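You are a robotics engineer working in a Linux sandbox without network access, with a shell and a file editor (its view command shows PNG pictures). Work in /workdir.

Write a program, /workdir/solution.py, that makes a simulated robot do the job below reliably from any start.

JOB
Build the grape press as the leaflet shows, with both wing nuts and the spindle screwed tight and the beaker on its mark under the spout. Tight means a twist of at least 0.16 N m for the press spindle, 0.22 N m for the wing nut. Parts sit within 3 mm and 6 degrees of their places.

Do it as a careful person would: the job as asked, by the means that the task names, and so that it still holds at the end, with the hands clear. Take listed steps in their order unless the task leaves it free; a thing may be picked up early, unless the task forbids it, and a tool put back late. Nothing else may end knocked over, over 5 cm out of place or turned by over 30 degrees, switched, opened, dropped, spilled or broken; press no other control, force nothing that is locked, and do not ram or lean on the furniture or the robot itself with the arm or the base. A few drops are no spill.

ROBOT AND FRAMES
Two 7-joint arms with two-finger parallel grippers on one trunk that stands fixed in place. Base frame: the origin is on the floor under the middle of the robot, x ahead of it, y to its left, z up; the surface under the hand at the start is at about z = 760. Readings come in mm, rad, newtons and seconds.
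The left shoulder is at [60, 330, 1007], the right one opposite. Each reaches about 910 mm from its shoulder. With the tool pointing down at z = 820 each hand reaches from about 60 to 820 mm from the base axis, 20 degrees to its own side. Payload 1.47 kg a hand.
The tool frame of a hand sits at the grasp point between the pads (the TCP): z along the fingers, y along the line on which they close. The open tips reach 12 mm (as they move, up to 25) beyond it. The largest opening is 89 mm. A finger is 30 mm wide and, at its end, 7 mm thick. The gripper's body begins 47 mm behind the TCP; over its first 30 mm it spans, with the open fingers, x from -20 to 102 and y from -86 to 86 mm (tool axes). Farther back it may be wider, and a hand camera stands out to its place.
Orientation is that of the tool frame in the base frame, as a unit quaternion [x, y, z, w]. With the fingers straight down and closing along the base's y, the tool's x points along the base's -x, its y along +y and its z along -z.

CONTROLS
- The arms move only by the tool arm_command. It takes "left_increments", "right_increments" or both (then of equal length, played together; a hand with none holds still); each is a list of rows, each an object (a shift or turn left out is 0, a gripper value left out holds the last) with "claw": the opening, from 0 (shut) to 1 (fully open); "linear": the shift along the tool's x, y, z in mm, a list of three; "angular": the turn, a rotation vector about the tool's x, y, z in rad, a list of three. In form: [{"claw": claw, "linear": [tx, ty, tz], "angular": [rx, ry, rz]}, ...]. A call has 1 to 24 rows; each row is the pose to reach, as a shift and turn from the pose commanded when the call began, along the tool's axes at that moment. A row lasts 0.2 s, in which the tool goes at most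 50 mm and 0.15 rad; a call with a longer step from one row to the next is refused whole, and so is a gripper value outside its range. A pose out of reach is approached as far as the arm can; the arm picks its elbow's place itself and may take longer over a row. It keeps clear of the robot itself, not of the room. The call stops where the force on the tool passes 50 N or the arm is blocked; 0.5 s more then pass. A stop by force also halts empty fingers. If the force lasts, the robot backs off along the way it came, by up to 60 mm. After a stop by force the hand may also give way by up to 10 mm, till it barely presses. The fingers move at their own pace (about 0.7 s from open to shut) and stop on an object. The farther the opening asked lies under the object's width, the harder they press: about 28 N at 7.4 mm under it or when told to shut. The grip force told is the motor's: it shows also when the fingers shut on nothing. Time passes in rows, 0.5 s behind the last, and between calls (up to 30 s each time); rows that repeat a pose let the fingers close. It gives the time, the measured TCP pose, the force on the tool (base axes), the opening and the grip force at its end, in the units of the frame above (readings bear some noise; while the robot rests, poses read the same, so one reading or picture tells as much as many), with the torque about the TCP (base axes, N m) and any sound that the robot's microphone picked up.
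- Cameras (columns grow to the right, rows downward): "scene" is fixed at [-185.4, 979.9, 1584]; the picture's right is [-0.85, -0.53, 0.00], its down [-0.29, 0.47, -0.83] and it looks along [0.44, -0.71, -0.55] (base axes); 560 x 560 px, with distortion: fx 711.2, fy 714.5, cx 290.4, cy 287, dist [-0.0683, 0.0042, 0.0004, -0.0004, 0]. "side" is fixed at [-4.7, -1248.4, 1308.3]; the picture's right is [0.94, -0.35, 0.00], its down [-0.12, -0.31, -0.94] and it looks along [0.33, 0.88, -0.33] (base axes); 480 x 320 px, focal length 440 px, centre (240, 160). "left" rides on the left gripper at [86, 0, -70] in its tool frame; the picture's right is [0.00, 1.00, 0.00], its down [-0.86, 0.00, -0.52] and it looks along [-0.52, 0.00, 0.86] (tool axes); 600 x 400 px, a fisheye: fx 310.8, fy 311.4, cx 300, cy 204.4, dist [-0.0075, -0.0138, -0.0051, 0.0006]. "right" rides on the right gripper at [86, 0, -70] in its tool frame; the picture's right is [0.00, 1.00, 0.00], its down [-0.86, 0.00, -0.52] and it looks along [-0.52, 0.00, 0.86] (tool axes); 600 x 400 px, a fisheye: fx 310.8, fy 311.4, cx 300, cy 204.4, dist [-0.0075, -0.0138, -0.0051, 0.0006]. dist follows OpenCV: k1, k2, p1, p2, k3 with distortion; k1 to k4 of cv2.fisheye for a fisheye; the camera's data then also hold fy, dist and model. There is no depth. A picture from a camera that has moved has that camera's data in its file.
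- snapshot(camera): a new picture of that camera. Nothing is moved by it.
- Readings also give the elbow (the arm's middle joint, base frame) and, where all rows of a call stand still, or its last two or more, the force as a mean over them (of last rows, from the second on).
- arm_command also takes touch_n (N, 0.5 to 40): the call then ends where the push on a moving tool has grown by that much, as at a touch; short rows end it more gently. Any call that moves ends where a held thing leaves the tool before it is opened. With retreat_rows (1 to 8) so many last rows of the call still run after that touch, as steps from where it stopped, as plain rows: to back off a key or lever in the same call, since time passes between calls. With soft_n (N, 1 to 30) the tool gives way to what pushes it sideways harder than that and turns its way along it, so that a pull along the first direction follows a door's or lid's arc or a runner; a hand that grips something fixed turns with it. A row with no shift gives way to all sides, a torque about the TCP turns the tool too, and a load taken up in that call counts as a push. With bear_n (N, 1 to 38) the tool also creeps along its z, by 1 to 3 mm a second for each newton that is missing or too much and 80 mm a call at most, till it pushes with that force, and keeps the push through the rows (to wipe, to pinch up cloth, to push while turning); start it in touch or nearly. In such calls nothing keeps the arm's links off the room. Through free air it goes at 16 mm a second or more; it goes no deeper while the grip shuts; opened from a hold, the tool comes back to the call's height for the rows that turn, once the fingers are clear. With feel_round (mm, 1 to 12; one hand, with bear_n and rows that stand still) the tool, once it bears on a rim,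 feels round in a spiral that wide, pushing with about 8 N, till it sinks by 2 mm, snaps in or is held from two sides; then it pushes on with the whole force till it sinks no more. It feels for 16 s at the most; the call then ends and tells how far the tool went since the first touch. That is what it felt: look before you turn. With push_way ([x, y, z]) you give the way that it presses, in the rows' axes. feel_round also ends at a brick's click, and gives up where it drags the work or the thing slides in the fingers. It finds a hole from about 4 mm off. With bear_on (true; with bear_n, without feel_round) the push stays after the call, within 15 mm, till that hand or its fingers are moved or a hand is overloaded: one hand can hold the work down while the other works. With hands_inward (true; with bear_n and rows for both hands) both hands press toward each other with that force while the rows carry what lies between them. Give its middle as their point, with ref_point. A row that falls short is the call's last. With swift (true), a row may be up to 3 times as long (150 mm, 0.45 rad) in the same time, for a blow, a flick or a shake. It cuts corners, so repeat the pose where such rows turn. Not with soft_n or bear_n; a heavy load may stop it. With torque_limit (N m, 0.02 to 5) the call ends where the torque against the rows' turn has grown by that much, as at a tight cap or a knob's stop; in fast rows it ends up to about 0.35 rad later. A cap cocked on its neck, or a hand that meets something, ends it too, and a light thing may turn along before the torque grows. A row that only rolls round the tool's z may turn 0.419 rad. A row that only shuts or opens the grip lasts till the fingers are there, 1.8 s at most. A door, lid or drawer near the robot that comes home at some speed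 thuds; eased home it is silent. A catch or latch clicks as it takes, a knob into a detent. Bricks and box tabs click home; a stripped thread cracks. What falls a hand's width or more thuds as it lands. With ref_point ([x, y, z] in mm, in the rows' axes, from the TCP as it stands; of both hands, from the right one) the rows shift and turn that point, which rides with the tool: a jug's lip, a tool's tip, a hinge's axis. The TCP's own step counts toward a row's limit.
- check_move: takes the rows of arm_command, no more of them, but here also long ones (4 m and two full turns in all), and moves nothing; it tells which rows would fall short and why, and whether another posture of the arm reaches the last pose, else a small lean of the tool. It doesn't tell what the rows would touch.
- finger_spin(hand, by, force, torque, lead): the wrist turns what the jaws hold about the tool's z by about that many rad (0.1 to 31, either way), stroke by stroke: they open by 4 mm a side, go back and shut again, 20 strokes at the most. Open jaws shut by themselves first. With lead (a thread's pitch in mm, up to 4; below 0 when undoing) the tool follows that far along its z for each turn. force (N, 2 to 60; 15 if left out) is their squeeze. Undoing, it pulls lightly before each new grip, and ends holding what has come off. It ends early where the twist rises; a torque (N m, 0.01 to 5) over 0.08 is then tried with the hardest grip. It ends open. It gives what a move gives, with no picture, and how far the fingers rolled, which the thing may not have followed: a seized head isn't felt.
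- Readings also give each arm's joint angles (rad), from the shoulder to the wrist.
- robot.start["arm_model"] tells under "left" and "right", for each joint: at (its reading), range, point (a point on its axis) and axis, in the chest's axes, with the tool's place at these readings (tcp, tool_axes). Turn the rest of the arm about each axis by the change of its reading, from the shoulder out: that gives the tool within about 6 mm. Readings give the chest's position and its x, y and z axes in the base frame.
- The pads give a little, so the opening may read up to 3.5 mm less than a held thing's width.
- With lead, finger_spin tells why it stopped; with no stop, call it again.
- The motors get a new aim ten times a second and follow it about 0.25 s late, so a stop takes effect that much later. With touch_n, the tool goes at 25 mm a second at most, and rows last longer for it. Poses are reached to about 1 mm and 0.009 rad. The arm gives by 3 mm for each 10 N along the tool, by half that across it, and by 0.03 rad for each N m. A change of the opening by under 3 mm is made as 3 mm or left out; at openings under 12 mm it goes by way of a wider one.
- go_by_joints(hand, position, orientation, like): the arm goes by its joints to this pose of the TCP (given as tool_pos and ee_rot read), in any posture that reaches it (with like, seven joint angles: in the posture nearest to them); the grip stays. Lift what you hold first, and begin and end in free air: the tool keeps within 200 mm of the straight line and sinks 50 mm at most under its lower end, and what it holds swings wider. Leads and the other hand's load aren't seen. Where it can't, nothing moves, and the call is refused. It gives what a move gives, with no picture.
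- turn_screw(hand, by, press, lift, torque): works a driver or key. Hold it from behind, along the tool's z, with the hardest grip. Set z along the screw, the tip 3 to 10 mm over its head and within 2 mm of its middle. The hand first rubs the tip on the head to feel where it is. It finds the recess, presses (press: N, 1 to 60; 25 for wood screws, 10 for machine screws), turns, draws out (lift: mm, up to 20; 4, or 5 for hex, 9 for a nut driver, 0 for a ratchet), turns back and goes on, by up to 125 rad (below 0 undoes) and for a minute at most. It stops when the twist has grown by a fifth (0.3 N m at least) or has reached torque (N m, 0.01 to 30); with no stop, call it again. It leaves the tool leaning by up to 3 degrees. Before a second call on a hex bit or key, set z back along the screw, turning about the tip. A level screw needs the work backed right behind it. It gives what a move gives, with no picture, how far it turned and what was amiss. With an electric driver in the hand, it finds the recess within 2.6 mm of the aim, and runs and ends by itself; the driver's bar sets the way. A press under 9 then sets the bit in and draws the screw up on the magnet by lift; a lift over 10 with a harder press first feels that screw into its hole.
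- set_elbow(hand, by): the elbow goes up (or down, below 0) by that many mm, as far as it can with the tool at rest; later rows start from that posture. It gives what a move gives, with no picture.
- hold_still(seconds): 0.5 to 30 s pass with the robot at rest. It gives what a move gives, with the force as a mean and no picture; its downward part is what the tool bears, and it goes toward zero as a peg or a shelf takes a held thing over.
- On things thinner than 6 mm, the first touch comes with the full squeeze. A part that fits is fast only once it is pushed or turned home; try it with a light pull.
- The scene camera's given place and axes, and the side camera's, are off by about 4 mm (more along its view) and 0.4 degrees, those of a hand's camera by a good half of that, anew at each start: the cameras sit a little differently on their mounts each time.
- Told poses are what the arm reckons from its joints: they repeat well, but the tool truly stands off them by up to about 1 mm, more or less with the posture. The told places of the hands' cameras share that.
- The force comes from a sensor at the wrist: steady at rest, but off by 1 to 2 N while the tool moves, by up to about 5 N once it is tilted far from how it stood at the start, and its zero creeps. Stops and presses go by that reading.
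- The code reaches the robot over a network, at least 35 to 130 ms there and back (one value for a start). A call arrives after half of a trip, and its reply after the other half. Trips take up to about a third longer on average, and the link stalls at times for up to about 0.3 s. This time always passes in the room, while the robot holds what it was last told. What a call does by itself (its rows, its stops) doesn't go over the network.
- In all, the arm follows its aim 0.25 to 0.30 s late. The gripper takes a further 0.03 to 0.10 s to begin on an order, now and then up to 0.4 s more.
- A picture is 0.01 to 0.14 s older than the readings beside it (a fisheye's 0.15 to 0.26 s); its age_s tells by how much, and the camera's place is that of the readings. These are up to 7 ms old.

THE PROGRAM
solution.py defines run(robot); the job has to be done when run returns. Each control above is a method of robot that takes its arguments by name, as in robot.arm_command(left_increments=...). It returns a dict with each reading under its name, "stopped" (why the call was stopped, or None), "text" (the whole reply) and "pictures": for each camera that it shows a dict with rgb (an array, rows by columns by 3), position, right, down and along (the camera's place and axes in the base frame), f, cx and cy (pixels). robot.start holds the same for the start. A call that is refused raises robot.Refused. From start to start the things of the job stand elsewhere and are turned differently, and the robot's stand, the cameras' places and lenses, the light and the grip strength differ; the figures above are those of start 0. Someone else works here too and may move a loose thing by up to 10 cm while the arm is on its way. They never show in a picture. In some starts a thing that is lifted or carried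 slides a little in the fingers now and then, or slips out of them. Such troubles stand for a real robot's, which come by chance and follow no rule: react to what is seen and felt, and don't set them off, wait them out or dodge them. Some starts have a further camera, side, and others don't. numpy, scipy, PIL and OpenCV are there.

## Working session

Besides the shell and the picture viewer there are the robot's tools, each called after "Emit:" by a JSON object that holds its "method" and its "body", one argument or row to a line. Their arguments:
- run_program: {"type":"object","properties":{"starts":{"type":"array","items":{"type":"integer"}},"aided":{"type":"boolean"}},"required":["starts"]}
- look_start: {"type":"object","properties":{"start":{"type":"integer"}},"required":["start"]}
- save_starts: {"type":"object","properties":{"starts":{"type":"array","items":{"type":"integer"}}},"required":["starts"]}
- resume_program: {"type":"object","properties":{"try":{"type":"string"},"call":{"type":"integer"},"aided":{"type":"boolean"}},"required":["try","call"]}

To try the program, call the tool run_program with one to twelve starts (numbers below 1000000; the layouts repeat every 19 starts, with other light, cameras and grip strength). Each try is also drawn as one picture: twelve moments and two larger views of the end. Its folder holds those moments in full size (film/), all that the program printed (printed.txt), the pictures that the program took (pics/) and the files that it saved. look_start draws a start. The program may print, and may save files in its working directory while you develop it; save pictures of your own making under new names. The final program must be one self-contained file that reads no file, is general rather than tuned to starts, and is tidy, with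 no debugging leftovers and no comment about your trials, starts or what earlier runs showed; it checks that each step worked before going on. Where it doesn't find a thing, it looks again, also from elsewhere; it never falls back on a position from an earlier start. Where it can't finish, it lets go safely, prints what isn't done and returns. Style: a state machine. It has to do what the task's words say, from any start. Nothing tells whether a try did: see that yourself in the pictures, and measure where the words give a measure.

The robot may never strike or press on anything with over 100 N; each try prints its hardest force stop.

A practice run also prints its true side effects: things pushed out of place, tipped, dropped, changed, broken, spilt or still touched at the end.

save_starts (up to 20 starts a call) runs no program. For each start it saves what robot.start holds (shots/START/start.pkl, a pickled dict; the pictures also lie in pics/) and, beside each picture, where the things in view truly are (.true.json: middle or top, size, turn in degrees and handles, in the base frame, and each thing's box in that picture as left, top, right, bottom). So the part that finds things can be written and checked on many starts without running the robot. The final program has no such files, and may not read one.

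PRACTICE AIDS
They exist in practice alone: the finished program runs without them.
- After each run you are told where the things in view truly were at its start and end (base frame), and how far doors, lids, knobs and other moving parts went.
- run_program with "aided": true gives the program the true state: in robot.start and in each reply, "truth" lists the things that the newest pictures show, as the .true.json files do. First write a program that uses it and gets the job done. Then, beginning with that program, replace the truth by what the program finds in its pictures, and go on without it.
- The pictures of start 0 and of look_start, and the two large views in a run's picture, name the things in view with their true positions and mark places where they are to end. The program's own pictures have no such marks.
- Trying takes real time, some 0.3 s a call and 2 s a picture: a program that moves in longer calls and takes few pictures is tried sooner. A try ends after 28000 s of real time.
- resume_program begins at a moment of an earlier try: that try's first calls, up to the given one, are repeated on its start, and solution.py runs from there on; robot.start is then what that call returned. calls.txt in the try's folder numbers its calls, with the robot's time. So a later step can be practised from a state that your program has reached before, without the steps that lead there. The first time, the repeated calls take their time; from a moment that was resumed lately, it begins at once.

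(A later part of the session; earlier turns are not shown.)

```bash
cd /workdir && cat src/f_scene.py src/g_plan.py src/h_steps.py
```

```text
# ---------------------------------------------------------------- what stands where

class Thing:
    """A thing whose pose is known. A part that is in its place has a seat: that pose on the press."""

    def __init__(self, kind, T):
        self.kind, self.seat = kind, None
        self.move(T)

    def move(self, T):
        self.T, self.bodies, self.centre = T, self.kind.shape.bodies(T), apply(T, self.kind.middle)


class Scene:
    def __init__(self, shoulders):
        self.things = []
        self.fixtures = [block(-500, 1500, -1500, 1500, TABLE - 100, TABLE)]
        self.fixtures += [drum(75, TABLE, 1080).at(pose((*shoulder[:2], 0))) for shoulder in shoulders]

    def loose(self, kind):
        return [thing for thing in self.things if thing.kind is kind and thing.seat is None]

    def one(self, kind):
        return next(iter(self.loose(kind)), None)

    def bodies(self, *but):
        return [body for thing in self.things if thing not in but for body in thing.bodies]

    def fences(self):
        """What lies beyond the trays isn't known, so the hands keep high there."""
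        if not self.one(LEAFLET):
            return [block(150, 1500, -1500, 1500, TABLE, 1030)]
        if not self.one(RACK):
            return [block(-300, 900, 150, 1200, TABLE, 900).at(self.one(PRESS).T)]
        return [fence.at(self.one(RACK).T) for fence in (block(-100, 900, 215, 900, TABLE, 930),
                                                         block(185, 900, 85, 900, TABLE, 810))]

    def room(self, *but, fenced=True):
        return Room(self.fixtures + self.bodies(*but) + (self.fences() if fenced else []))

    def settled(self, kind, fit, room):
        """A part's fit, set level on the ground if the pictures allow that; None if it floats or sinks in."""
        if tilt_of(fit.T) < 0.15:
            T = flat(*apply(fit.T, kind.middle)[:2], 0, yaw_of(fit.T))
            T[2, 3] = np.percentile(room.ground(apply(T, kind.corners * 0.8)[:, :2]), 80) - kind.corners[:, 2].min()
            if abs(T[2, 3] - fit.T[2, 3]) < 12:
                level = Fit(kind.shape, T, fit.views, LEVEL, blockers=fit.blockers).run(5, 4, 3, 2)
                if level.match > fit.match - 0.13:
                    return level
        if abs(room.clearance(placed(kind.balls, fit.T), 9) - 0.5) > 6:
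            return None
        corners = apply(fit.T, kind.corners)
        gaps = corners[:, 2] - room.ground(corners[:, :2])
        gap = gaps[gaps > -2.5].min(initial=9)
        if gap < 2.5:
            give = (3, 3, 0.15, 0.1, 0.1, 0.1)
            return Fit(kind.shape, shifted(fit.T, -gap * EZ), fit.views, give, blockers=fit.blockers).run(2, 2)
        return fit

    def search(self, kind, views, centre, half, wanted=1, unusual=False, count=5):
        """Looks for things of a kind in the square round a place. Notes and gives those that it finds."""
        step, blockers, room = (12 if kind.level else 5), self.bodies(), self.room(fenced=False)
        xy = centre[:2] + grid(span(half, step), span(half, step))
        ground = np.full(len(xy), TABLE) if kind.level else room.ground(xy)
        fits, found = [], []
        for place in hints(kind, views, np.column_stack([xy, ground + kind.height]), count, blockers):
            fits += spot(kind, views, place, kind.unusual if unusual else kind.usual, blockers,
                         half=42 if kind.level else 15, rise=18 if unusual else 9, tries=1 if kind.level else 3)
        for fit in sorted(fits, key=lambda fit: -fit.evidence):
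            centre = apply(fit.T, kind.middle)
            new = all(np.linalg.norm(centre - other.centre) > 12 for other in self.things if other.kind is kind)
            if len(found) < wanted and new and fit.match > kind.sure:
                if fit := fit if kind.level else self.settled(kind, fit, room):
                    found.append(Thing(kind, fit.T))
                    self.things.append(found[-1])
        return found

    def refit(self, thing, views, give, *reaches, **options):
        return Fit(thing.kind.shape, thing.T, views, give, blockers=self.bodies(thing), **options).run(*reaches)

    def assembly(self, *but):
        """The shape of the press with the parts that are in their places."""
        shape = Shape(PRESS.shape.step).join(PRESS.shape)
        for thing in self.things:
            if thing.seat is not None and thing not in but:
                shape.join(thing.kind.rough, thing.seat)
        return shape

    def move_press(self, T):
        self.one(PRESS).move(T)
        for thing in self.things:
            if thing.seat is not None:
                thing.move(T @ thing.seat)

    def fit_press(self, views, T, give, *but, **options):
        """Fits the press as it stands; the things in but only hide it."""
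        hiding = [thing for thing in self.things if thing.kind is not PRESS and (thing.seat is None or thing in but)]
        return Fit(self.assembly(*but), T, views, (give, give, 0.4, 1e-3, 1e-3, give / 100),
                   blockers=[body for thing in hiding for body in thing.bodies], **options).run(6, 5, 4, 3, 2, 1.5)

    def find_staves(self, views):
        """Notes the staves that stand in the rails."""
        rack = self.one(RACK).T
        staves = [Thing(STAVE, rack @ pose((x, y, BOARD))) for x in RAILS for y in span(104, 52)]
        self.things += staves
        for stave in staves:
            fit = self.refit(stave, views, (1, 4, 0.3, 0.01, 0.02, 0.02), 6, 4, 3, 2)
            stave.move(fit.T)
            if fit.match < 0.4:
                self.things.remove(stave)


# ---------------------------------------------------------------- grips

FREE = 20.0
SLACK = 10.0
ACROSS_X = turn(EZ * math.pi / 2)


def lean(T):
    """How far a tool is from pointing straight down."""
    return math.pi - tilt_of(T)


class Grip:
    """A way to hold a part: the tool's pose in the part's frame."""

    def __init__(self, T, width, cost):
        self.T, self.width, self.cost = T, width, cost


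class Pinch:
    """Two opposite faces of a part, across the y of a frame; xs and zs bound where they may be held.

    skew: how far each face lies aside of the other, along x.
    """

    TURNS = [turn(EY * k * math.pi / 12) @ turn(EZ * flip) for k in range(24) for flip in (0, math.pi)]

    def __init__(self, T, width, xs, zs, cost=0.0, skew=0.0, step=2.5):
        self.T, self.width, self.cost, self.step = T, width, cost, step
        self.patches = np.array([grid(np.linspace(*xs, 5) + side * skew, [0], np.linspace(*zs, 5)) for side in (-1, 1)])

    @functools.cache
    def grips(self, k):
        """The grips with the tool in the k-th turn about the closing axis, the firmest first."""
        x, _, z = np.moveaxis(self.patches @ self.TURNS[k][:3, :3], 2, 0)
        out = []
        for aside, depth in grid(span(15, 1.2 * self.step), np.arange(z.min() + 2, z.max() + 8, self.step)):
            inside = np.minimum(15 - np.abs(x - x.mean() - aside), np.minimum(depth - z, 34 - depth + z))
            cover = np.clip(inside / 4, 0, 1).mean(1).min()
            if cover > 0.25:
                tcp = pose((x.mean() + aside, 0, depth - finger_tip(self.width)))
                cost = 1.5 * (1 - cover) ** 2 + 0.012 * abs(aside) + 0.003 * (depth - z.min())
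                out.append(Grip(self.T @ self.TURNS[k] @ tcp, self.width, cost))
        return sorted(out, key=lambda grip: grip.cost)


def spins(count, period=2 * math.pi):
    return [turn(EZ * period * k / count) for k in range(count)]


def flips(height):
    return [np.eye(4), pose((0, 0, height), rot(EX * math.pi))]


PINCHES = {
    STAVE: [Pinch(flip @ across, width, (-half, half), zs, cost + extra) for flip in flips(76)
            for across, width, half, cost in ((ACROSS_X, 9, 12, 0), (np.eye(4), 28, 3, 0.2))
            for zs, extra in (((54, 73), 0), ((34, 54), 0.5))]
    + [Pinch(pose((0, 0, 38), rot(EX * math.pi / 2)), 76, (-2.5, 2.5), (-12, 12), 1, step=1.5)],
    HOOP: [Pinch(spin, 7, (69, 88), (1, 15)) for spin in spins(2)]
    + [Pinch(spin @ pose((0, 64.5, 0)), 5.3, (-10, 10), (1, 15), 1) for spin in spins(8)],
    RING: [Pinch(spin, 7, (69, 88), (1, 13)) for spin in spins(2)]
    + [Pinch(spin @ pose((0, 59.5, 0)), 15, (-10, 10), (5, 19), 1) for spin in spins(8)],
    PLUNGER: [Pinch(spin, 24, (0, 0), zs, cost) for spin in spins(6, math.pi)
              for zs, cost in (((57, 75), 0), ((35, 55), 0.5))],
    YOKE: [Pinch(ACROSS_X, 30, (x - 10, x + 10), (2, 17), abs(x) / 80) for x in (0, -40, 40)],
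    NUT: [Pinch(turn(EZ * roll) @ ACROSS_X, 39.7, (-0.5, 0.5), (15, 21), abs(roll) / 2, 13 * roll, 1)
          for roll in (0, -0.13, 0.13, -0.26, 0.26)]
    + [Pinch(np.eye(4), 17, (-2, 2), (4, 12), 0.1)]
    + [Pinch(pose((0, 0, 11.1), rot(EX * math.pi / 2)), 22.2, xs, (-1.5, 1.5), cost, skew, 1.2)
       for xs, skew, cost in (((-1, 1), 10.5, 0.2), ((7, 12), 0, 0.8), ((-12, -7), 0, 0.8))],
    SPINDLE: [Pinch(spin @ across, width, (-half, half), zs, cost) for spin in spins(3, math.pi)
              for across, width, half, zs, cost in ((np.eye(4), 46.3, 9, (1, 11), 0), (ACROSS_X, 51, 2, (1, 11), 0.1),
                                                    (np.eye(4), 21.4, 0, (-17, -5), 0.6))]
    + [Pinch(spin, 9.5, (0, 0), (-45, -25), 1) for spin in spins(6, math.pi)]
    + [Pinch(spin @ pose((0, 0, 6), rot(EX * math.pi / 2)), 12, (-8, 8), (13, 23), 0.7) for spin in spins(12)],
    BEAKER: [Pinch(spin, 48, (0, 0), (14, 34)) for spin in spins(6, math.pi)],
}
SYMMETRIES = {
    STAVE: [spin @ flip for spin in spins(2) for flip in flips(76)],
    HOOP: [spin @ flip for spin in spins(2) for flip in flips(16)],
    RING: spins(2), YOKE: spins(2), PLUNGER: spins(12), NUT: spins(12), SPINDLE: spins(12), BEAKER: spins(12),
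}


# ---------------------------------------------------------------- planning a carry

class Place:
    """Where a part is to be put down: the poses that will do, how deep it sinks in, and its way in from aside."""

    def __init__(self, poses, entry=0.0, aside=np.zeros(3), final=False):
        self.poses, self.entry, self.aside, self.final = poses, entry, aside, final


class Carry:
    """A planned carry. The ways are rows of tool poses from the work out into free air."""

    def __init__(self, cost, arm, thing, grip, place, goal, ways, postures):
        self.cost, self.arm, self.thing, self.grip, self.place, self.goal = cost, arm, thing, grip, place, goal
        self.approach, self.lift, self.lower, self.leave = ways
        self.q_pick, self.q_place = postures


def load_balls(gap, kind=None, hold=None):
    """Balls round the hand and the part in it, in the tool's frame."""
    hand = hand_balls(round(gap), False)[0]
    return hand if kind is None else np.vstack([hand, placed(kind.balls, hold)])


def way_out(T, direction, room, balls, least=30.0):
    """Tool poses along a direction, up to the first one in free air."""
    way = [T]
    for far in np.arange(15, 240, 15):
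        way.append(shifted(T, far * direction))
        if far >= least and room.clearance(placed(balls, way[-1]), FREE) >= FREE:
            return way
    return None


class Planner:
    """Finds an arm and a grip that take a part from where it lies to a place."""

    def __init__(self, arms, scene, thing, margin, failed=(), but=()):
        self.arms, self.thing, self.margin, self.failed = arms, thing, margin, failed
        self.room = scene.room(thing, *but, fenced=margin > 0)
        self.own = Room(thing.kind.shape.solids)
        self.measured, self.reached = {}, {}

    @staticmethod
    def bearing(T):
        return tuple(np.rint(T[:3, :2].ravel() * 40))

    def postures(self, arm, T):
        key = (arm, *np.rint(T[:3, 3] / 40), self.bearing(T))
        if key not in self.reached:
            self.reached[key] = arm.chain.postures(T)
        return self.reached[key]

    def clearance(self, room, tool, gap):
        """The hand's clearance. A pose too near one that was found cramped needs no measuring."""
        earlier = self.measured.setdefault((room, gap, self.bearing(tool)), [])
        for position, clearance in earlier:
            far = math.dist(position, tool[:3, 3])
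            if far < 0.3 or clearance + far < self.margin:
                return clearance
        earlier.append((tuple(tool[:3, 3]), room.hand_clearance(tool, gap, self.margin)))
        return earlier[-1][1]

    def elbow_room(self, grip, goal):
        """The hand's clearance at both ends together, or None if it doesn't fit in, open or shut."""
        least = [6.0, 6.0]
        for gap, (end, T) in itertools.product((grip.width + SLACK, grip.width), enumerate((self.thing.T, goal))):
            least[end] = min(least[end], self.clearance(self.room, T @ grip.T, gap))
            if least[end] < self.margin:
                return None
        return sum(least) if self.clearance(self.own, grip.T, grip.width + SLACK) >= self.margin else None

    def doubt(self, grip):
        """What speaks against a grip that is like those that have failed."""
        gaps = [apart(self.thing.T @ grip.T, tool) for tool in self.failed]
        return sum(0.6 * max(0, 1 - far / 12 - angle / 0.5) for far, angle in gaps)

    def ways(self, grip, T, aside):
        """For the part at a pose: the ways out of the open hand and of the loaded hand, or None."""
        kind, tool, gap = self.thing.kind, T @ grip.T, grip.width + SLACK
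        empty = way_out(tool, -tool[:3, 2], Room(self.room.solids + kind.shape.bodies(T)), load_balls(gap), 45)
        loaded = way_out(shifted(tool, aside), EZ, self.room, load_balls(grip.width, kind, inv(grip.T)))
        if empty and loaded and all(self.clearance(self.room, step, width) >= self.margin - 0.7
                                    for width, way in ((grip.width, loaded), (gap, empty)) for step in way[:7]):
            return empty, loaded
        return None

    def posture(self, arm, first, second):
        """The strain and the posture with which an arm goes in along one way and out along another."""
        for q in self.postures(arm, first[0]):
            q = arm.chain.solve(first[-1], q, stiff=40)
            path = q is not None and arm.chain.follow([first[-1], first[0], second[-1]], q)
            if path and all(self.room.clearance(arm.chain.balls(q), 10) >= 10 for q in path):
                return max(map(arm.chain.strain, path)), q
        return None

    def options(self, place):
        """The tool's turns at both ends that are worth trying, the most upright first."""
        out = []
        for pinch in PINCHES[self.thing.kind]:
            for k, turned in enumerate(Pinch.TURNS):
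                tool = pinch.T @ turned
                if (low := lean(self.thing.T @ tool)) < 1.2:
                    out += [(pinch.cost + 0.7 * low ** 2 + 0.6 * high ** 2, pinch, k, goal)
                            for goal in place.poses if (high := lean(goal @ tool)) < 1.75]
        return sorted(out, key=lambda option: option[0])

    def carries(self, grip, place, goal, cost):
        """The carries with one grip, one for each arm that can do it."""
        arms = [arm for arm in self.arms if all(self.postures(arm, T @ grip.T) for T in (self.thing.T, goal))]
        here = arms and self.ways(grip, self.thing.T, np.zeros(3))
        there = here and self.ways(grip, goal, place.aside)
        for arm in arms if there else ():
            start = self.posture(arm, *here)
            end = start and self.posture(arm, *there[::-1])
            if end:
                yield Carry(cost + 0.4 * max(start[0], end[0]) ** 2 + 0.1 * self.arms.index(arm), arm, self.thing,
                            grip, place, goal, (*here, *there[::-1]), (start[1], end[1]))

    def carry(self, place):
        """The best carry to a place, or None."""
        found, bound = [], np.inf
        for base, pinch, k, goal in self.options(place):
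            if base > bound or len(found) > 12:
                break
            fitting = []
            for grip in pinch.grips(k):
                if base + grip.cost > bound or len(fitting) > 8:
                    break
                if (room := self.elbow_room(grip, goal)) is not None:
                    fitting.append((base + grip.cost + 0.05 * (12 - room) + self.doubt(grip), grip))
            for cost, grip in sorted(fitting, key=lambda pair: pair[0])[:3]:
                if cost < bound and (carries := list(self.carries(grip, place, goal, cost))):
                    found += carries
                    bound = min(carry.cost for carry in found) - 0.08
                    break
        return min(found, key=lambda carry: carry.cost, default=None)


# ---------------------------------------------------------------- changing the grip

ON_SIDE = turn(EX * math.pi / 2)
RESTS = {
    STAVE: [(turn(EY * math.pi / 2), SYMMETRIES[STAVE])],
    NUT: [(np.eye(4), spins(12)), (ON_SIDE, spins(2))],
    SPINDLE: [(turn(EX * 1.22), spins(6))],
    BEAKER: [(np.eye(4), spins(12)), (ON_SIDE, spins(12))],
    **{kind: [(np.eye(4), SYMMETRIES[kind])] for kind in (HOOP, RING, YOKE, PLUNGER)},
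}


def holders(kind, rack):
    """The places on the rack that hold a part ready for a firm grip."""
    if kind is STAVE:
        return [Place([rack @ pose((x, y, BOARD)) @ same for same in SYMMETRIES[kind]], 15)
                for y in span(104, 52) for x in RAILS[::-1]]
    if kind is NUT:
        return [Place([rack @ flat(x, y, 792.3, yaw) @ ON_SIDE @ same for same in spins(2)])
                for y in (-70, 20) for x in RAILS[::-1] for yaw in (0, math.pi)]
    return [Place([rack @ pose(BLOCK + 18 * EZ) @ same for same in spins(12)], 38)] if kind is SPINDLE else []


def perches(scene, thing):
    """Free places to put a part down for a new grip."""
    kind, places, spots = thing.kind, holders(thing.kind, scene.one(RACK).T), []
    standing = Room([body for body in scene.bodies(thing) if body.corners[:, 2].max() > BOARD + 1])
    for tray in (MAT, RACK):
        points = apply(scene.one(tray).T, grid(span(100, 20), span(80, 20), [BOARD]))
        spots.append(max(points, key=lambda point: standing.clearance(np.array([[*point, 0]]), 120)))
    for (rest, symmetries), spot_ in itertools.product(RESTS[kind], spots):
        on_ground = shifted(rest, -np.array([*apply(rest, kind.middle)[:2], apply(rest, kind.corners)[:, 2].min()]))
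        for spin in spins(6) if tilt_of(rest) > 0.1 or len(symmetries) < 4 else spins(1):
            places.append(Place([pose(spot_) @ spin @ on_ground @ same for same in symmetries]))
    others = scene.room(thing, scene.one(RACK), scene.one(MAT), fenced=False)
    return [place for place in places if others.clearance(placed(kind.balls, place.poses[0]), 6) >= 6
            and min(far + 50 * angle for far, angle in (apart(T, thing.T) for T in place.poses)) > 20]


def detour(arms, scene, thing, place, margin, failed):
    """A carry to a perch from which a part can be taken to its place; else to any perch, or None."""
    planner, fallback = Planner(arms, scene, thing, margin, failed), None
    for perch in perches(scene, thing)[:16]:
        if carry := planner.carry(perch):
            if Planner(arms, scene, Thing(thing.kind, carry.goal), margin, but=[thing]).carry(place):
                return carry
            fallback = fallback or carry
    return fallback


# ---------------------------------------------------------------- the leaflet's steps

class Thread:
    """How a part is screwed down: its pitch, how far it sinks and the twist (N m) that it is given.

    Its head looks alike after a turn by period. It is held across its width, the fingertips at
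    the height tips, and the fingers pass round it when they are opened to sweep.
    """

    def __init__(self, pitch, sink, twist, period, width, tips, sweep):
        self.pitch, self.sink, self.twist = pitch, sink, twist
        self.period, self.width, self.tips, self.sweep = period, width, tips, sweep


class Step:
    """One part and its seat, in the frame of the press."""

    def __init__(self, kind, seat, entry, push, aside=(0, 0, 0), thread=None):
        self.kind, self.seat, self.entry, self.push = kind, seat, entry, push
        self.aside, self.thread = np.array(aside, float), thread

    def place(self, press):
        return Place([press @ self.seat @ symmetry for symmetry in SYMMETRIES[self.kind]],
                     self.entry, press[:3, :3] @ self.aside, final=True)

    def nearest(self, T):
        """The way of sitting in the seat that is most like a pose on the press."""
        if len(SYMMETRIES[self.kind]) > 4:
            sunk = np.clip(self.seat[2, 3] - T[2, 3], 0, self.thread.sink if self.thread else 0)
            return flat(*self.seat[:2, 3], self.seat[2, 3] - sunk, yaw_of(T))
        return min((self.seat @ same for same in SYMMETRIES[self.kind]), key=lambda seat: apart(seat, T)[1])

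    def fits(self, T):
        """Whether a pose on the press is near enough to the seat."""
        seat = self.nearest(T)
        off = math.dist(apply(seat, self.kind.middle), apply(T, self.kind.middle))
        return off < 2.5 and apart(seat, T)[1] < (0.16 if self.thread else 0.08)


NUT_THREAD = Thread(pitch=1.25, sink=7.5, twist=0.42, period=math.pi, width=17, tips=4, sweep=52)
SPINDLE_THREAD = Thread(pitch=2, sink=13, twist=0.32, period=math.pi / 3, width=46.3, tips=-4, sweep=62)
STEPS = [
    *(Step(STAVE, slot_frame(k) @ pose((0, 0, PLATE - 16)), 16, 10) for k in (0, 1, -1, 2, -2, 3, -3, 4, -4, 5)),
    Step(HOOP, pose((0, 0, PLATE)), 60, 8),
    Step(RING, pose((0, 0, PLATE + 44)), 16, 8),
    Step(PLUNGER, pose((0, 0, PLATE)), 63, 6),
    Step(YOKE, pose((0, 0, SHOULDER)), 32, 8),
    *(Step(NUT, pose((0, y, ROD_TOP - 6.5)), 6.5, 5, thread=NUT_THREAD) for y in (100, -100)),
    Step(SPINDLE, pose((0, 0, SHOULDER + 49)), 25, 5, thread=SPINDLE_THREAD),
    Step(BEAKER, pose((-118, 0, BOARD)), 0, 4, aside=(-22, 0, 3)),
]
```

```bash
cd /workdir && cat src/c_kit.py src/c_spot.py; cat dev/dbg.py dev/lg.sh mk.sh
```

```text
# ---------------------------------------------------------------- the kit

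PLATE = 834.0
SHOULDER = 932.0
ROD_TOP = 964.0
SLOT_RADIUS = 56.1
RAILS = (-125.4, -70.4)
BLOCK = np.array([100.0, -55.0, 810.0])


def slot_frame(k):
    return turn(EZ * k * math.pi / 5) @ pose((SLOT_RADIUS, 0, 0))


def press_shape(step, whole=True):
    """The press base, about the middle of its pan, with x pointing away from the spout."""
    s = Shape(step)
    for k in range(10):
        s.join(Shape(step).outline(np.array([(-4.7, -14.4, PLATE), (4.7, -14.4, PLATE),
                                             (4.7, 14.4, PLATE), (-4.7, 14.4, PLATE)])), slot_frame(k))
    s.rim(70, PLATE).rim(86, 828.5).fill(drum(70, 815, PLATE, n=24), drum(86, 810, 828, n=32), drum(55, BOARD, 810))
    s.box(-150, 90, -118, 118, TABLE, BOARD, foot=False).fill(block(-107, -80, -10, 10, 814, 823))
    for y in (-1, 1):
        s.line((-107, 10 * y, 823), (-88, 10 * y, 823))
        if whole:
            s.cylinder(7, BOARD, SHOULDER, (0, 100 * y, 0), (False, True))
            s.cylinder(4, SHOULDER, ROD_TOP, (0, 100 * y, 0), (False, True))
    if whole:
        s.rim(25, BOARD, 1, 0, (-118, 0, 0)).rim(26.5, BOARD, 1, 0, (-118, 0, 0))
    return s


def stave_shape(step):
    return Shape(step).stack((2.7, 12.2, 0), (4.5, 14, 3), (4.5, 14, 73), (2.7, 12.2, 76))


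def band(shape, inner, outer, z0, z1):
    """Fills a ring's wall with short straight pieces."""
    for k in range(16):
        ends = [(r * math.cos(a), r * math.sin(a), z) for r in (inner / math.cos(0.2), outer)
                for a in (-math.pi / 16, math.pi / 16) for z in (z0, z1)]
        shape.fill(Solid(ends).at(turn(EZ * k * math.pi / 8)))
    return shape


def hoop_shape(step):
    s = Shape(step).rim(67, 16).rim(63.5, 16, 1, -1).rim(67, 0, -1).rim(63.5, 0, -1, -1)
    return band(s.box(66, 87.5, -3.5, 3.5, 0, 16).box(-87.5, -66, -3.5, 3.5, 0, 16), 63, 67, 0, 16)


def ring_shape(step):
    s = Shape(step).rim(67, 19).rim(53.5, 19, 1, -1).rim(67, 0, -1).rim(63.5, 0, -1, -1)
    s.box(66, 87.5, -3.5, 3.5, 0, 14).box(-87.5, -66, -3.5, 3.5, 0, 14)
    return band(band(s, 63, 67, 0, 16), 53.5, 67, 16, 19)


def plunger_shape(step):
    return Shape(step).cylinder(48.5, 0, 13).cylinder(12, 13, 75.5, ends=(False, True))


def yoke_shape(step):
    s = Shape(step).box(-15, 15, -114, 114, 0, 18)
    for y, radius in ((-100, 4.5), (0, 6.4), (100, 4.5)):
        s.rim(radius, 18, 1, 0, (0, y, 0)).rim(radius, 0, -1, 0, (0, y, 0))
    return s


def nut_shape(step):
    s = Shape(step).wall(8.8, 0, 13.2, 8, n=24).rim(8.8, 0, -1).rim(8, 13.2).rim(3.8, 13.2, 1, 0).rim(5.5, 0, -1, 0)
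    for side in (0, math.pi):
        s.prism([(7.6, 2.1), (18, 8.1), (20, 20.1), (11.9, 22.2), (6.2, 10.9)], -2, 2,
                turn(EZ * side) @ turn(EX * math.pi / 2))
    return s.fill(drum(8.8, 0, 13.2, 8))


def spindle_shape(step):
    """The spindle, about the underside of its six-lobed knob."""
    s = Shape(step).wall(2, -56, -52, 4.4).cylinder(4.4, -52, -31, ends=(False, False))
    s.cylinder(5.2, -31, -18, ends=(False, False)).cylinder(10.7, -18, 0, ends=(True, False))
    n = 6 * round(26 / step)
    edge = circle(1, 0, n) * (23.8 + 1.7 * np.cos(12 * math.pi * np.arange(n) / n))[:, None]
    way = np.roll(edge, -1, 0) - np.roll(edge, 1, 0)
    normal = unit(np.cross(way, EZ))
    s.add(edge, way, -EZ, normal).add(edge + 12 * EZ, way, EZ, normal)
    lobes = np.linalg.norm(edge, axis=1) > 24
    for z in np.arange(step / 2, 12, step):
        s.add((edge + z * EZ)[lobes], EZ, *[(normal + np.roll(normal, k, 0))[lobes] for k in (1, -1)], smooth=True)
    return s.fill(Solid(np.vstack([circle(25.5, z, 6) for z in (0, 12)])))


def tray_shape(step):
    return Shape(step).box(-155, 155, -135, 135, TABLE, BOARD, foot=False)


def rack_shape(step):
    """The tray with the rails for the staves and the block for the spindle."""
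    s = tray_shape(step).box(80, 120, -75, -35, BOARD, BLOCK[2], foot=False).rim(6.4, 0, 1, 0, BLOCK)
    for x in RAILS:
        s.box(x - 11, x - 5, -125, 125, BOARD, 785, foot=False).box(x + 5, x + 11, -125, 125, BOARD, 785, foot=False)
    return s


def mat_shape(step):
    """The tray with the mat for the small parts."""
    return tray_shape(step).box(-140, 140, -126, -76, BOARD, 772, foot=False)


def leaflet_shape(step):
    face = np.array([(0, -210, TABLE), (0, 210, TABLE), (151, 210, 1022), (151, -210, 1022)])
    return Shape(step).outline(face).fill(Solid([*face, (280, -210, TABLE), (280, 210, TABLE)]))


def beaker_shape(step):
    return Shape(step).wall(24, 0, 36).rim(24, 0, -1).rim(24, 36).rim(22, 36, 1, -1).fill(drum(24, 0, 36))


def lying(axes, spins, period):
    """Rotations that point a part's z along each axis, spun about it in so many steps of a period."""
    out = []
    for axis in axes:
        base = frame((0, 0, 0), axis, np.cross(EZ, axis) if abs(axis[2]) < 0.999 else EX)[:3, :3]
        out += [base @ rot(EZ * period * k / spins) for k in range(spins)]
    return np.array(out)


def directions(step, low=-90, high=90):
    """Directions about step degrees apart, between two elevations."""
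    out = []
    for up in np.radians(np.arange(high, low - 1, -step)):
        out += list(circle(math.cos(up), math.sin(up), max(1, round(360 * math.cos(up) / step))))
    return out


def rotations_about_z(half, step):
    return np.array([rot(EZ * a) for a in span(half, step)])


def streaks(length, z):
    """Level rows of probes in many directions."""
    return np.array([np.outer(span(length, length / 4), way) + EZ * z for way in circle(1, 0, 36)[:18]])


class Kind:
    """A sort of thing: its shape, how to spot it and the ways it may lie.

    Where its middle lies at height over the ground, one set of probes round that middle shows
    its tint and the halo doesn't.
    """

    def __init__(self, name, build, step, middle, height, tint, probes, halo, usual, unusual=None,
                 busy=False, sure=0.55, level=False):
        self.name, self.shape, self.rough = name, build(step), build(2 * step)
        self.middle, self.height = np.array(middle, float), height
        self.tint, self.probes, self.halo = tint, probes.reshape(-1, *probes.shape[-2:]), halo
        self.usual, self.unusual = usual, usual if unusual is None else unusual
        self.busy, self.sure, self.level = busy, sure, level
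        self.corners = np.vstack([s.corners for s in self.shape.solids])
        self.radius = np.linalg.norm(self.corners - self.middle, axis=1).max()

    def balls(self):
        return np.vstack([skin(solid, 4 * self.shape.step) for solid in self.shape.solids])


UPRIGHT = [EZ]
TRAY_AREA, TRAY_HALO = grid(span(140, 35), span(120, 30), [0]), circle(1, 0, 4) * (175, 150, 0)
PRESS = Kind('press base', press_shape, 4, (0, 0, PLATE), PLATE - TABLE, 'red', circle(35, 0, 8), circle(110, 0, 8),
             rotations_about_z(0.5, 0.06), lying(UPRIGHT, 90, 2 * math.pi), level=True)
RACK = Kind('rack tray', rack_shape, 5, (0, 0, BOARD), 10, 'warm', TRAY_AREA, TRAY_HALO,
            rotations_about_z(0.2, 0.04), level=True)
MAT = Kind('mat tray', mat_shape, 5, (0, 0, BOARD), 10, 'warm', TRAY_AREA, TRAY_HALO,
           rotations_about_z(0.2, 0.04), level=True)
LEAFLET = Kind('leaflet', leaflet_shape, 5, (75.5, 0, 891), 131, 'white',
               np.array([(75 * u, y, 131 * u) for u in span(0.9, 0.3) for y in span(200, 40)]),
               np.array([(-85, -100, -131), (-85, 100, -131), (-40, -230, -70), (-40, 230, -70)]),
               rotations_about_z(0.3, 0.03), level=True)
STAVE = Kind('stave', stave_shape, 2, (0, 0, 38), 6, 'warm', streaks(30, 3), circle(50, 0, 8),
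             lying(directions(9, 0, 0)[:20], 2, math.pi), lying(directions(11, 0), 8, math.pi), busy=True)
HOOP = Kind('lower hoop', hoop_shape, 3, (0, 0, 8), 8, 'black', circle(65.5, 6, 20), circle(40, 0, 8),
            lying(UPRIGHT, 30, math.pi), lying(directions(9, 45), 20, math.pi))
RING = Kind('top ring', ring_shape, 3, (0, 0, 10), 10, 'grey', circle(60, 8, 20), circle(35, 0, 8),
            lying(UPRIGHT, 30, math.pi), lying(directions(9, 45), 20, math.pi))
PLUNGER = Kind('plunger', plunger_shape, 3, (0, 0, 45), 45, 'grey', circle(6, 29, 4), circle(26, 29, 8),
               lying(UPRIGHT, 1, math.pi), lying(directions(9, 0), 1, math.pi))
YOKE = Kind('yoke', yoke_shape, 3, (0, 0, 9), 9, 'red', streaks(112, 8), circle(135, 0, 8),
            lying(UPRIGHT, 60, math.pi), lying(directions(15, 0), 36, math.pi), sure=0.68)
NUT = Kind('wing nut', nut_shape, 1.5, (0, 0, 9), 9, 'warm', circle(5, 0, 4), circle(32, 0, 8),
           lying(directions(15), 12, math.pi), busy=True, sure=0.5)
SPINDLE = Kind('spindle', spindle_shape, 1.5, (0, 0, 4), 23, 'black', circle(9, 4, 8), circle(45, 0, 8),
               lying(directions(9, 0, 54), 2, math.pi / 3), lying(directions(10), 2, math.pi / 3), sure=0.5)
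BEAKER = Kind('beaker', beaker_shape, 2, (0, 0, 18), 20, 'enamel', circle(15, 12, 12), circle(42, 8, 8),
              lying(directions(9, 45), 1, math.pi), lying(directions(10), 1, math.pi), sure=0.52)


# ---------------------------------------------------------------- spotting

def hints(kind, views, places, count, blockers=()):
    """The places whose colour and clutter speak most for a thing of this kind."""
    total, seen = np.zeros((len(places), len(kind.probes))), np.zeros(len(places))
    for view in views:
        image = view.tint(kind.tint) * view.corners() if kind.busy else view.tint(kind.tint)
        shown = view.shows(places, blockers)
        inside = view.read(image, view.project(places[shown, None, None] + kind.probes)).mean(2)
        outside = view.read(image, view.project(places[shown, None] + kind.halo)).mean(1, keepdims=True)
        total[shown] += np.sqrt(inside) * (1 - 0.7 * outside)
        seen += shown
    merit, best = total.max(1) / (seen + 0.5), []
    while len(best) < count and merit.max() > 0.1:
        best.append(places[merit.argmax()])
        merit[np.linalg.norm(places - best[-1], axis=1) < max(20, 0.25 * kind.radius)] = 0
    return best


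def spot(kind, views, centre, rotations, blockers=(), half=15, rise=9, tries=3):
    """Fits of a thing whose middle is near a place, the best first."""
    views = [v for v in views if v.within(v.project(centre))]
    if not views:
        return []
    pixel = min(np.linalg.norm(v.pose[:3, 3] - centre) / v.focal[0] for v in views)
    shifts = grid(span(half, 3), span(half, 3), span(0 if kind.level else rise, 4.5))
    blur = float(np.clip(round(1.8 / pixel), 2, 3))
    scores = sweep(kind.rough, kind.middle, views, centre, rotations, shifts, blur)
    give = LEVEL if kind.level else LOOSE
    fits, least = [], 0.6 * scores.max()
    while len(fits) < tries and scores.max() > least:
        k, i = np.unravel_index(scores.argmax(), scores.shape)
        T = pose(centre + shifts[i] - rotations[k] @ kind.middle, rotations[k])
        fits.append(Fit(kind.shape, T, views, give, blockers=blockers).run(5, 4, 3, 2))
        alike = np.einsum('nij,ij->n', rotations, rotations[k]) > 1 + 2 * math.cos(0.45)
        scores[np.ix_(alike, (np.abs(shifts - shifts[i]) < (10, 10, 5)).all(1))] = -np.inf
    return sorted(fits, key=lambda fit: -fit.evidence)


def fit_in_hand(kind, hold, view):
    """The fit of a held part: where it was gripped, unless it has clearly slid or swung in the fingers."""
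    def fit(twist, give, *reaches):
        T = view.tool @ nudged(hold, np.array(twist, float), finger_tip(20) / 2 * EZ)
        return Fit(kind.shape, T, [view], give, view.tool[:3, :3], pivot=apply(inv(hold), 12 * EZ)).run(*reaches)
    firm = fit(np.zeros(6), (0.8, 0.4, 0.8, 0.015, 0.03, 0.015), 4, 3, 2, 2)
    slid = max((fit((x, 0, z, 0, swing, 0), (4, 0.5, 4, 0.03, 0.15, 0.03), 6, 4, 3, 2)
                for x, z, swing in grid((-4, 0, 4), (0, 5), (-0.15, 0, 0.15))), key=lambda each: each.match)
    return slid if slid.match > firm.match + 0.12 else firm


# ---- DEBUG
import pickle, time, os, glob
np.set_printoptions(suppress=True,precision=2,linewidth=200,legacy='1.25')
LOG=[]; FITS=[]; CALLS=[0]; NOW=[0.0]; CK={}
def show(T): return np.r_[T[:3,3],np.degrees([yaw_of(T),tilt_of(T)])].round(1)
def diff(A,B): return np.r_[A[:3,3]-B[:3,3],np.degrees(rotvec(A@inv(B)))].round(1)
_vinit=View.__init__
def _vi(self,picture,camera,tool,gap):
    _vinit(self,picture,camera,tool,gap); self.n=len(LOG)
    LOG.append(dict(picture=dict(picture,rgb=cv2.imencode('.png',np.asarray(picture['rgb']))[1]),tool=tool,gap=gap,camera=camera,call=CALLS[0]))
View.__init__=_vi
def note(tag,fit,T0,name=''):
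    FITS.append((tag,name,[v.n for v in fit.views],T0,fit.T))
    print(f'    {tag} {name} v{[v.n for v in fit.views]} m{fit.match:.2f} e{fit.evidence:.0f} d{diff(fit.T,T0)}')
def wrapm(cls,name,f):
    old=getattr(cls,name); setattr(cls,name,lambda self,*a,**k:f(old,self,*a,**k))
def _refit(old,self,thing,*a,**k):
    f=old(self,thing,*a,**k)
    if len(f.views)==1 or thing.kind is not STAVE: note('refit',f,thing.T,thing.kind.name)
    return f
wrapm(Scene,'refit',_refit)
def _fp(old,self,views,T,*a,**k):
    f=old(self,views,T,*a,**k); note('press',f,T,'press base')
    if k.get('camera'): print('    mount',diff(k['camera'].mount,MOUNT),show(f.T))
    return f
wrapm(Scene,'fit_press',_fp)
def _search(old,self,kind,views,*a,**k):
    t=time.process_time(); r=old(self,kind,views,*a,**k)
    for x in r: FITS.append(('search',kind.name,[v.n for v in views],x.T,x.T))
    print(f'    search {kind.name} v{[v.n for v in views]} {k} {time.process_time()-t:.1f}s',[(x.centre.round(1),x.T[:3,2].round(2),round(math.degrees(yaw_of(x.T)))) for x in r]); return r
wrapm(Scene,'search',_search)
_fih=fit_in_hand
def fit_in_hand(kind,hold,view):
    f=_fih(kind,hold,view); FITS.append(('hand',kind.name,[view.n],view.tool@hold,f.T))
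    H=inv(view.tool)@f.T; print(f'    hand {kind.name} v{view.n} m{f.match:.2f} d{diff(H,hold)}'); return f
def _take(old,self,reply,*a):
    r=old(self,reply,*a); NOW[0]=reply['time']
    extra=[l[:150] for l in self.text.split('\n') if l and not l.startswith(('left_','right_','chest','time')) and 'allow a turn' not in l and 'as much as was asked' not in l and 'amount asked' not in l]
    if extra and CALLS[0]: print('    !',CALLS[0],extra)
    return r
wrapm(Arm,'take',_take)
def _feel(old,self,target,*a):
    r=old(self,target,*a); print(f'    feel {"free" if r else "touch"} {diff(self.T,target)[:3]} F{self.force}'); return r
wrapm(Arm,'feel',_feel)
def _play(old,self,poses,gap=None,**k):
    r=old(self,poses,gap,**k)
    if 'torque_limit' in k: print(f'    stroke {r} z{self.T[2,3]:.1f} J7 {self.q[6]:.2f} F{self.force} M{self.moment[2]:.2f} gap{self.gap}')
    elif len(poses)==3 and poses[0] is poses[1]: print(f'{self.moment[2]:.2f}',end=' ')
    elif gap==0: print(f'    shut {self.gap} F{self.force}')
    return r
wrapm(Arm,'play',_play)
class Counted:
    def __init__(s,robot): s.r=robot; s.Refused=robot.Refused; s.start=robot.start
    def __getattr__(s,n):
        if n.startswith('__') or n=='r': raise AttributeError(n)
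        f=getattr(s.r,n)
        def g(**k):
            CALLS[0]+=1; return f(**k)
        return g
KINDS={k.name:k for k in (PRESS,LEAFLET,RACK,MAT,STAVE,YOKE,PLUNGER,SPINDLE,RING,HOOP,BEAKER,NUT)}
def freeze(job,state):
    th=job.scene.things
    return dict(state=state,things=[(t.kind.name,t.T,t.seat) for t in th],thing=th.index(job.thing) if job.thing in th else None,
                todo=len(job.todo),arm=job.arm.name,near=job.near,opening=job.opening,goal=job.goal,phase=job.pilot.phase,active=[a.name for a in job.pilot.active],
                arms={a.name:(a.camera.mount.copy(),a.aim) for a in job.arms},start={k:job.robot.start[k] for k in ('arm_model','chest position','chest axes')})
def thaw(job,d):
    job.scene.things[:]=[Thing(KINDS[n],T) for n,T,_ in d['things']]
    for t,(_,_,seat) in zip(job.scene.things,d['things']): t.seat=seat
    job.thing=None if d['thing'] is None else job.scene.things[d['thing']]
    job.todo=STEPS[len(STEPS)-d['todo']:]; by={a.name:a for a in job.arms}
    job.arm=by[d['arm']]; job.near,job.opening,job.goal,job.pilot.phase=d['near'],d['opening'],d['goal'],d['phase']; job.pilot.active=[by[n] for n in d['active']]
    for n,(m,aim) in d['arms'].items(): by[n].camera.mount=m; by[n].aim=aim
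STATES='find_press survey_mat survey_rack next_step find plan approach grasp transport align seat release check seated take_head screw tighten screw_on check_home recover give_up finish'.split()
def trace(name):
    old=getattr(Job,name)
    def f(self):
        if name=='next_step' and STOP is not None and len(STEPS)-len(self.todo)>=STOP: return None
        if name in('survey_mat','survey_rack','next_step','find','plan','take_head','check'): CK[CALLS[0]]=freeze(self,name)
        print(f'[{CALLS[0]} t{NOW[0]:.0f} r{time.time()-T0:.0f}] {name}',f'=== {len(STEPS)-len(self.todo)} {self.step.kind.name}' if name=='next_step' else '')
        r=old(self)
        if name=='plan':
            c=self.carry; print('    %s w%.0f c%.2f/%.2f %.0f>%.0f'%(c.arm.name,c.grip.width,c.cost,c.grip.cost,np.degrees(lean(c.thing.T@c.grip.T)),np.degrees(lean(c.goal@c.grip.T))),'final' if c.place.final else 'PERCH',c.thing.centre.round(0))
        if name=='check' and self.thing: print('    off',diff(inv(self.press)@self.thing.T,self.step.nearest(inv(self.press)@self.thing.T)))
        return r
    f.__name__=name; setattr(Job,name,f)
for _n in STATES:
    if hasattr(Job,_n): trace(_n)
RESUME=None; STOP=None; T0=time.time()
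def run(robot):
    robot=Counted(robot); state=None
    if RESUME:
        d=pickle.load(open(f'/workdir/runs/{RESUME[0]}/log.pkl','rb'))['ck'][RESUME[1]]; CALLS[0]=RESUME[1]
        robot.start={**robot.start,**d['start']}
        if 'left_tool_pos' not in robot.start: robot.start={**robot.r.hold_still(seconds=0.5),**d['start']}; CALLS[0]+=1
    job=Job(robot)
    if RESUME: thaw(job,d); state=getattr(job,d['state'])
    try: job.run(state)
    finally:
        pickle.dump(dict(views=[dict(v,camera=None,mount=v['camera'].mount,cam=id(v['camera'])) for v in LOG],fits=FITS,ck=CK),open('log.pkl','wb'))
        print(f'END calls {CALLS[0]} t{NOW[0]:.0f} real {time.time()-T0:.0f} cpu {time.process_time():.0f} left {len(job.todo)}')
#!/bin/bash
# lg.sh RUN from to : printed lines between call numbers, compacted
awk -v a=${2:-0} -v b=${3:-99999} '/^\[[0-9]+ /{n=substr($1,2)+0} n>=a&&n<=b' /workdir/runs/$1/printed.txt | sed -E 's/ +/ /g; s/\[ /[/g; s/ \]/]/g; s/press press base/P/; s/array//g; s/ t[0-9]+ r[0-9]+\]/]/; s/-0\. /0 /g; s/ 0\. / 0 /g' | cut -c1-260 | awk '/^\[/{printf "\n%s",$0;next}{printf " |%s",$0}'; echo
#!/bin/bash
# ./mk.sh            -> final program;  ./mk.sh d ["extra python"] -> with debug layer
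cd /workdir
if [ -n "$1" ]; then cat src/*.py dev/dbg.py > solution.py; echo "$2" >> solution.py; else cat src/*.py > solution.py; fi
python3 -c "import ast;ast.parse(open('solution.py').read())"; python3 -m pyflakes solution.py 2>/dev/null | head; wc -l solution.py
```

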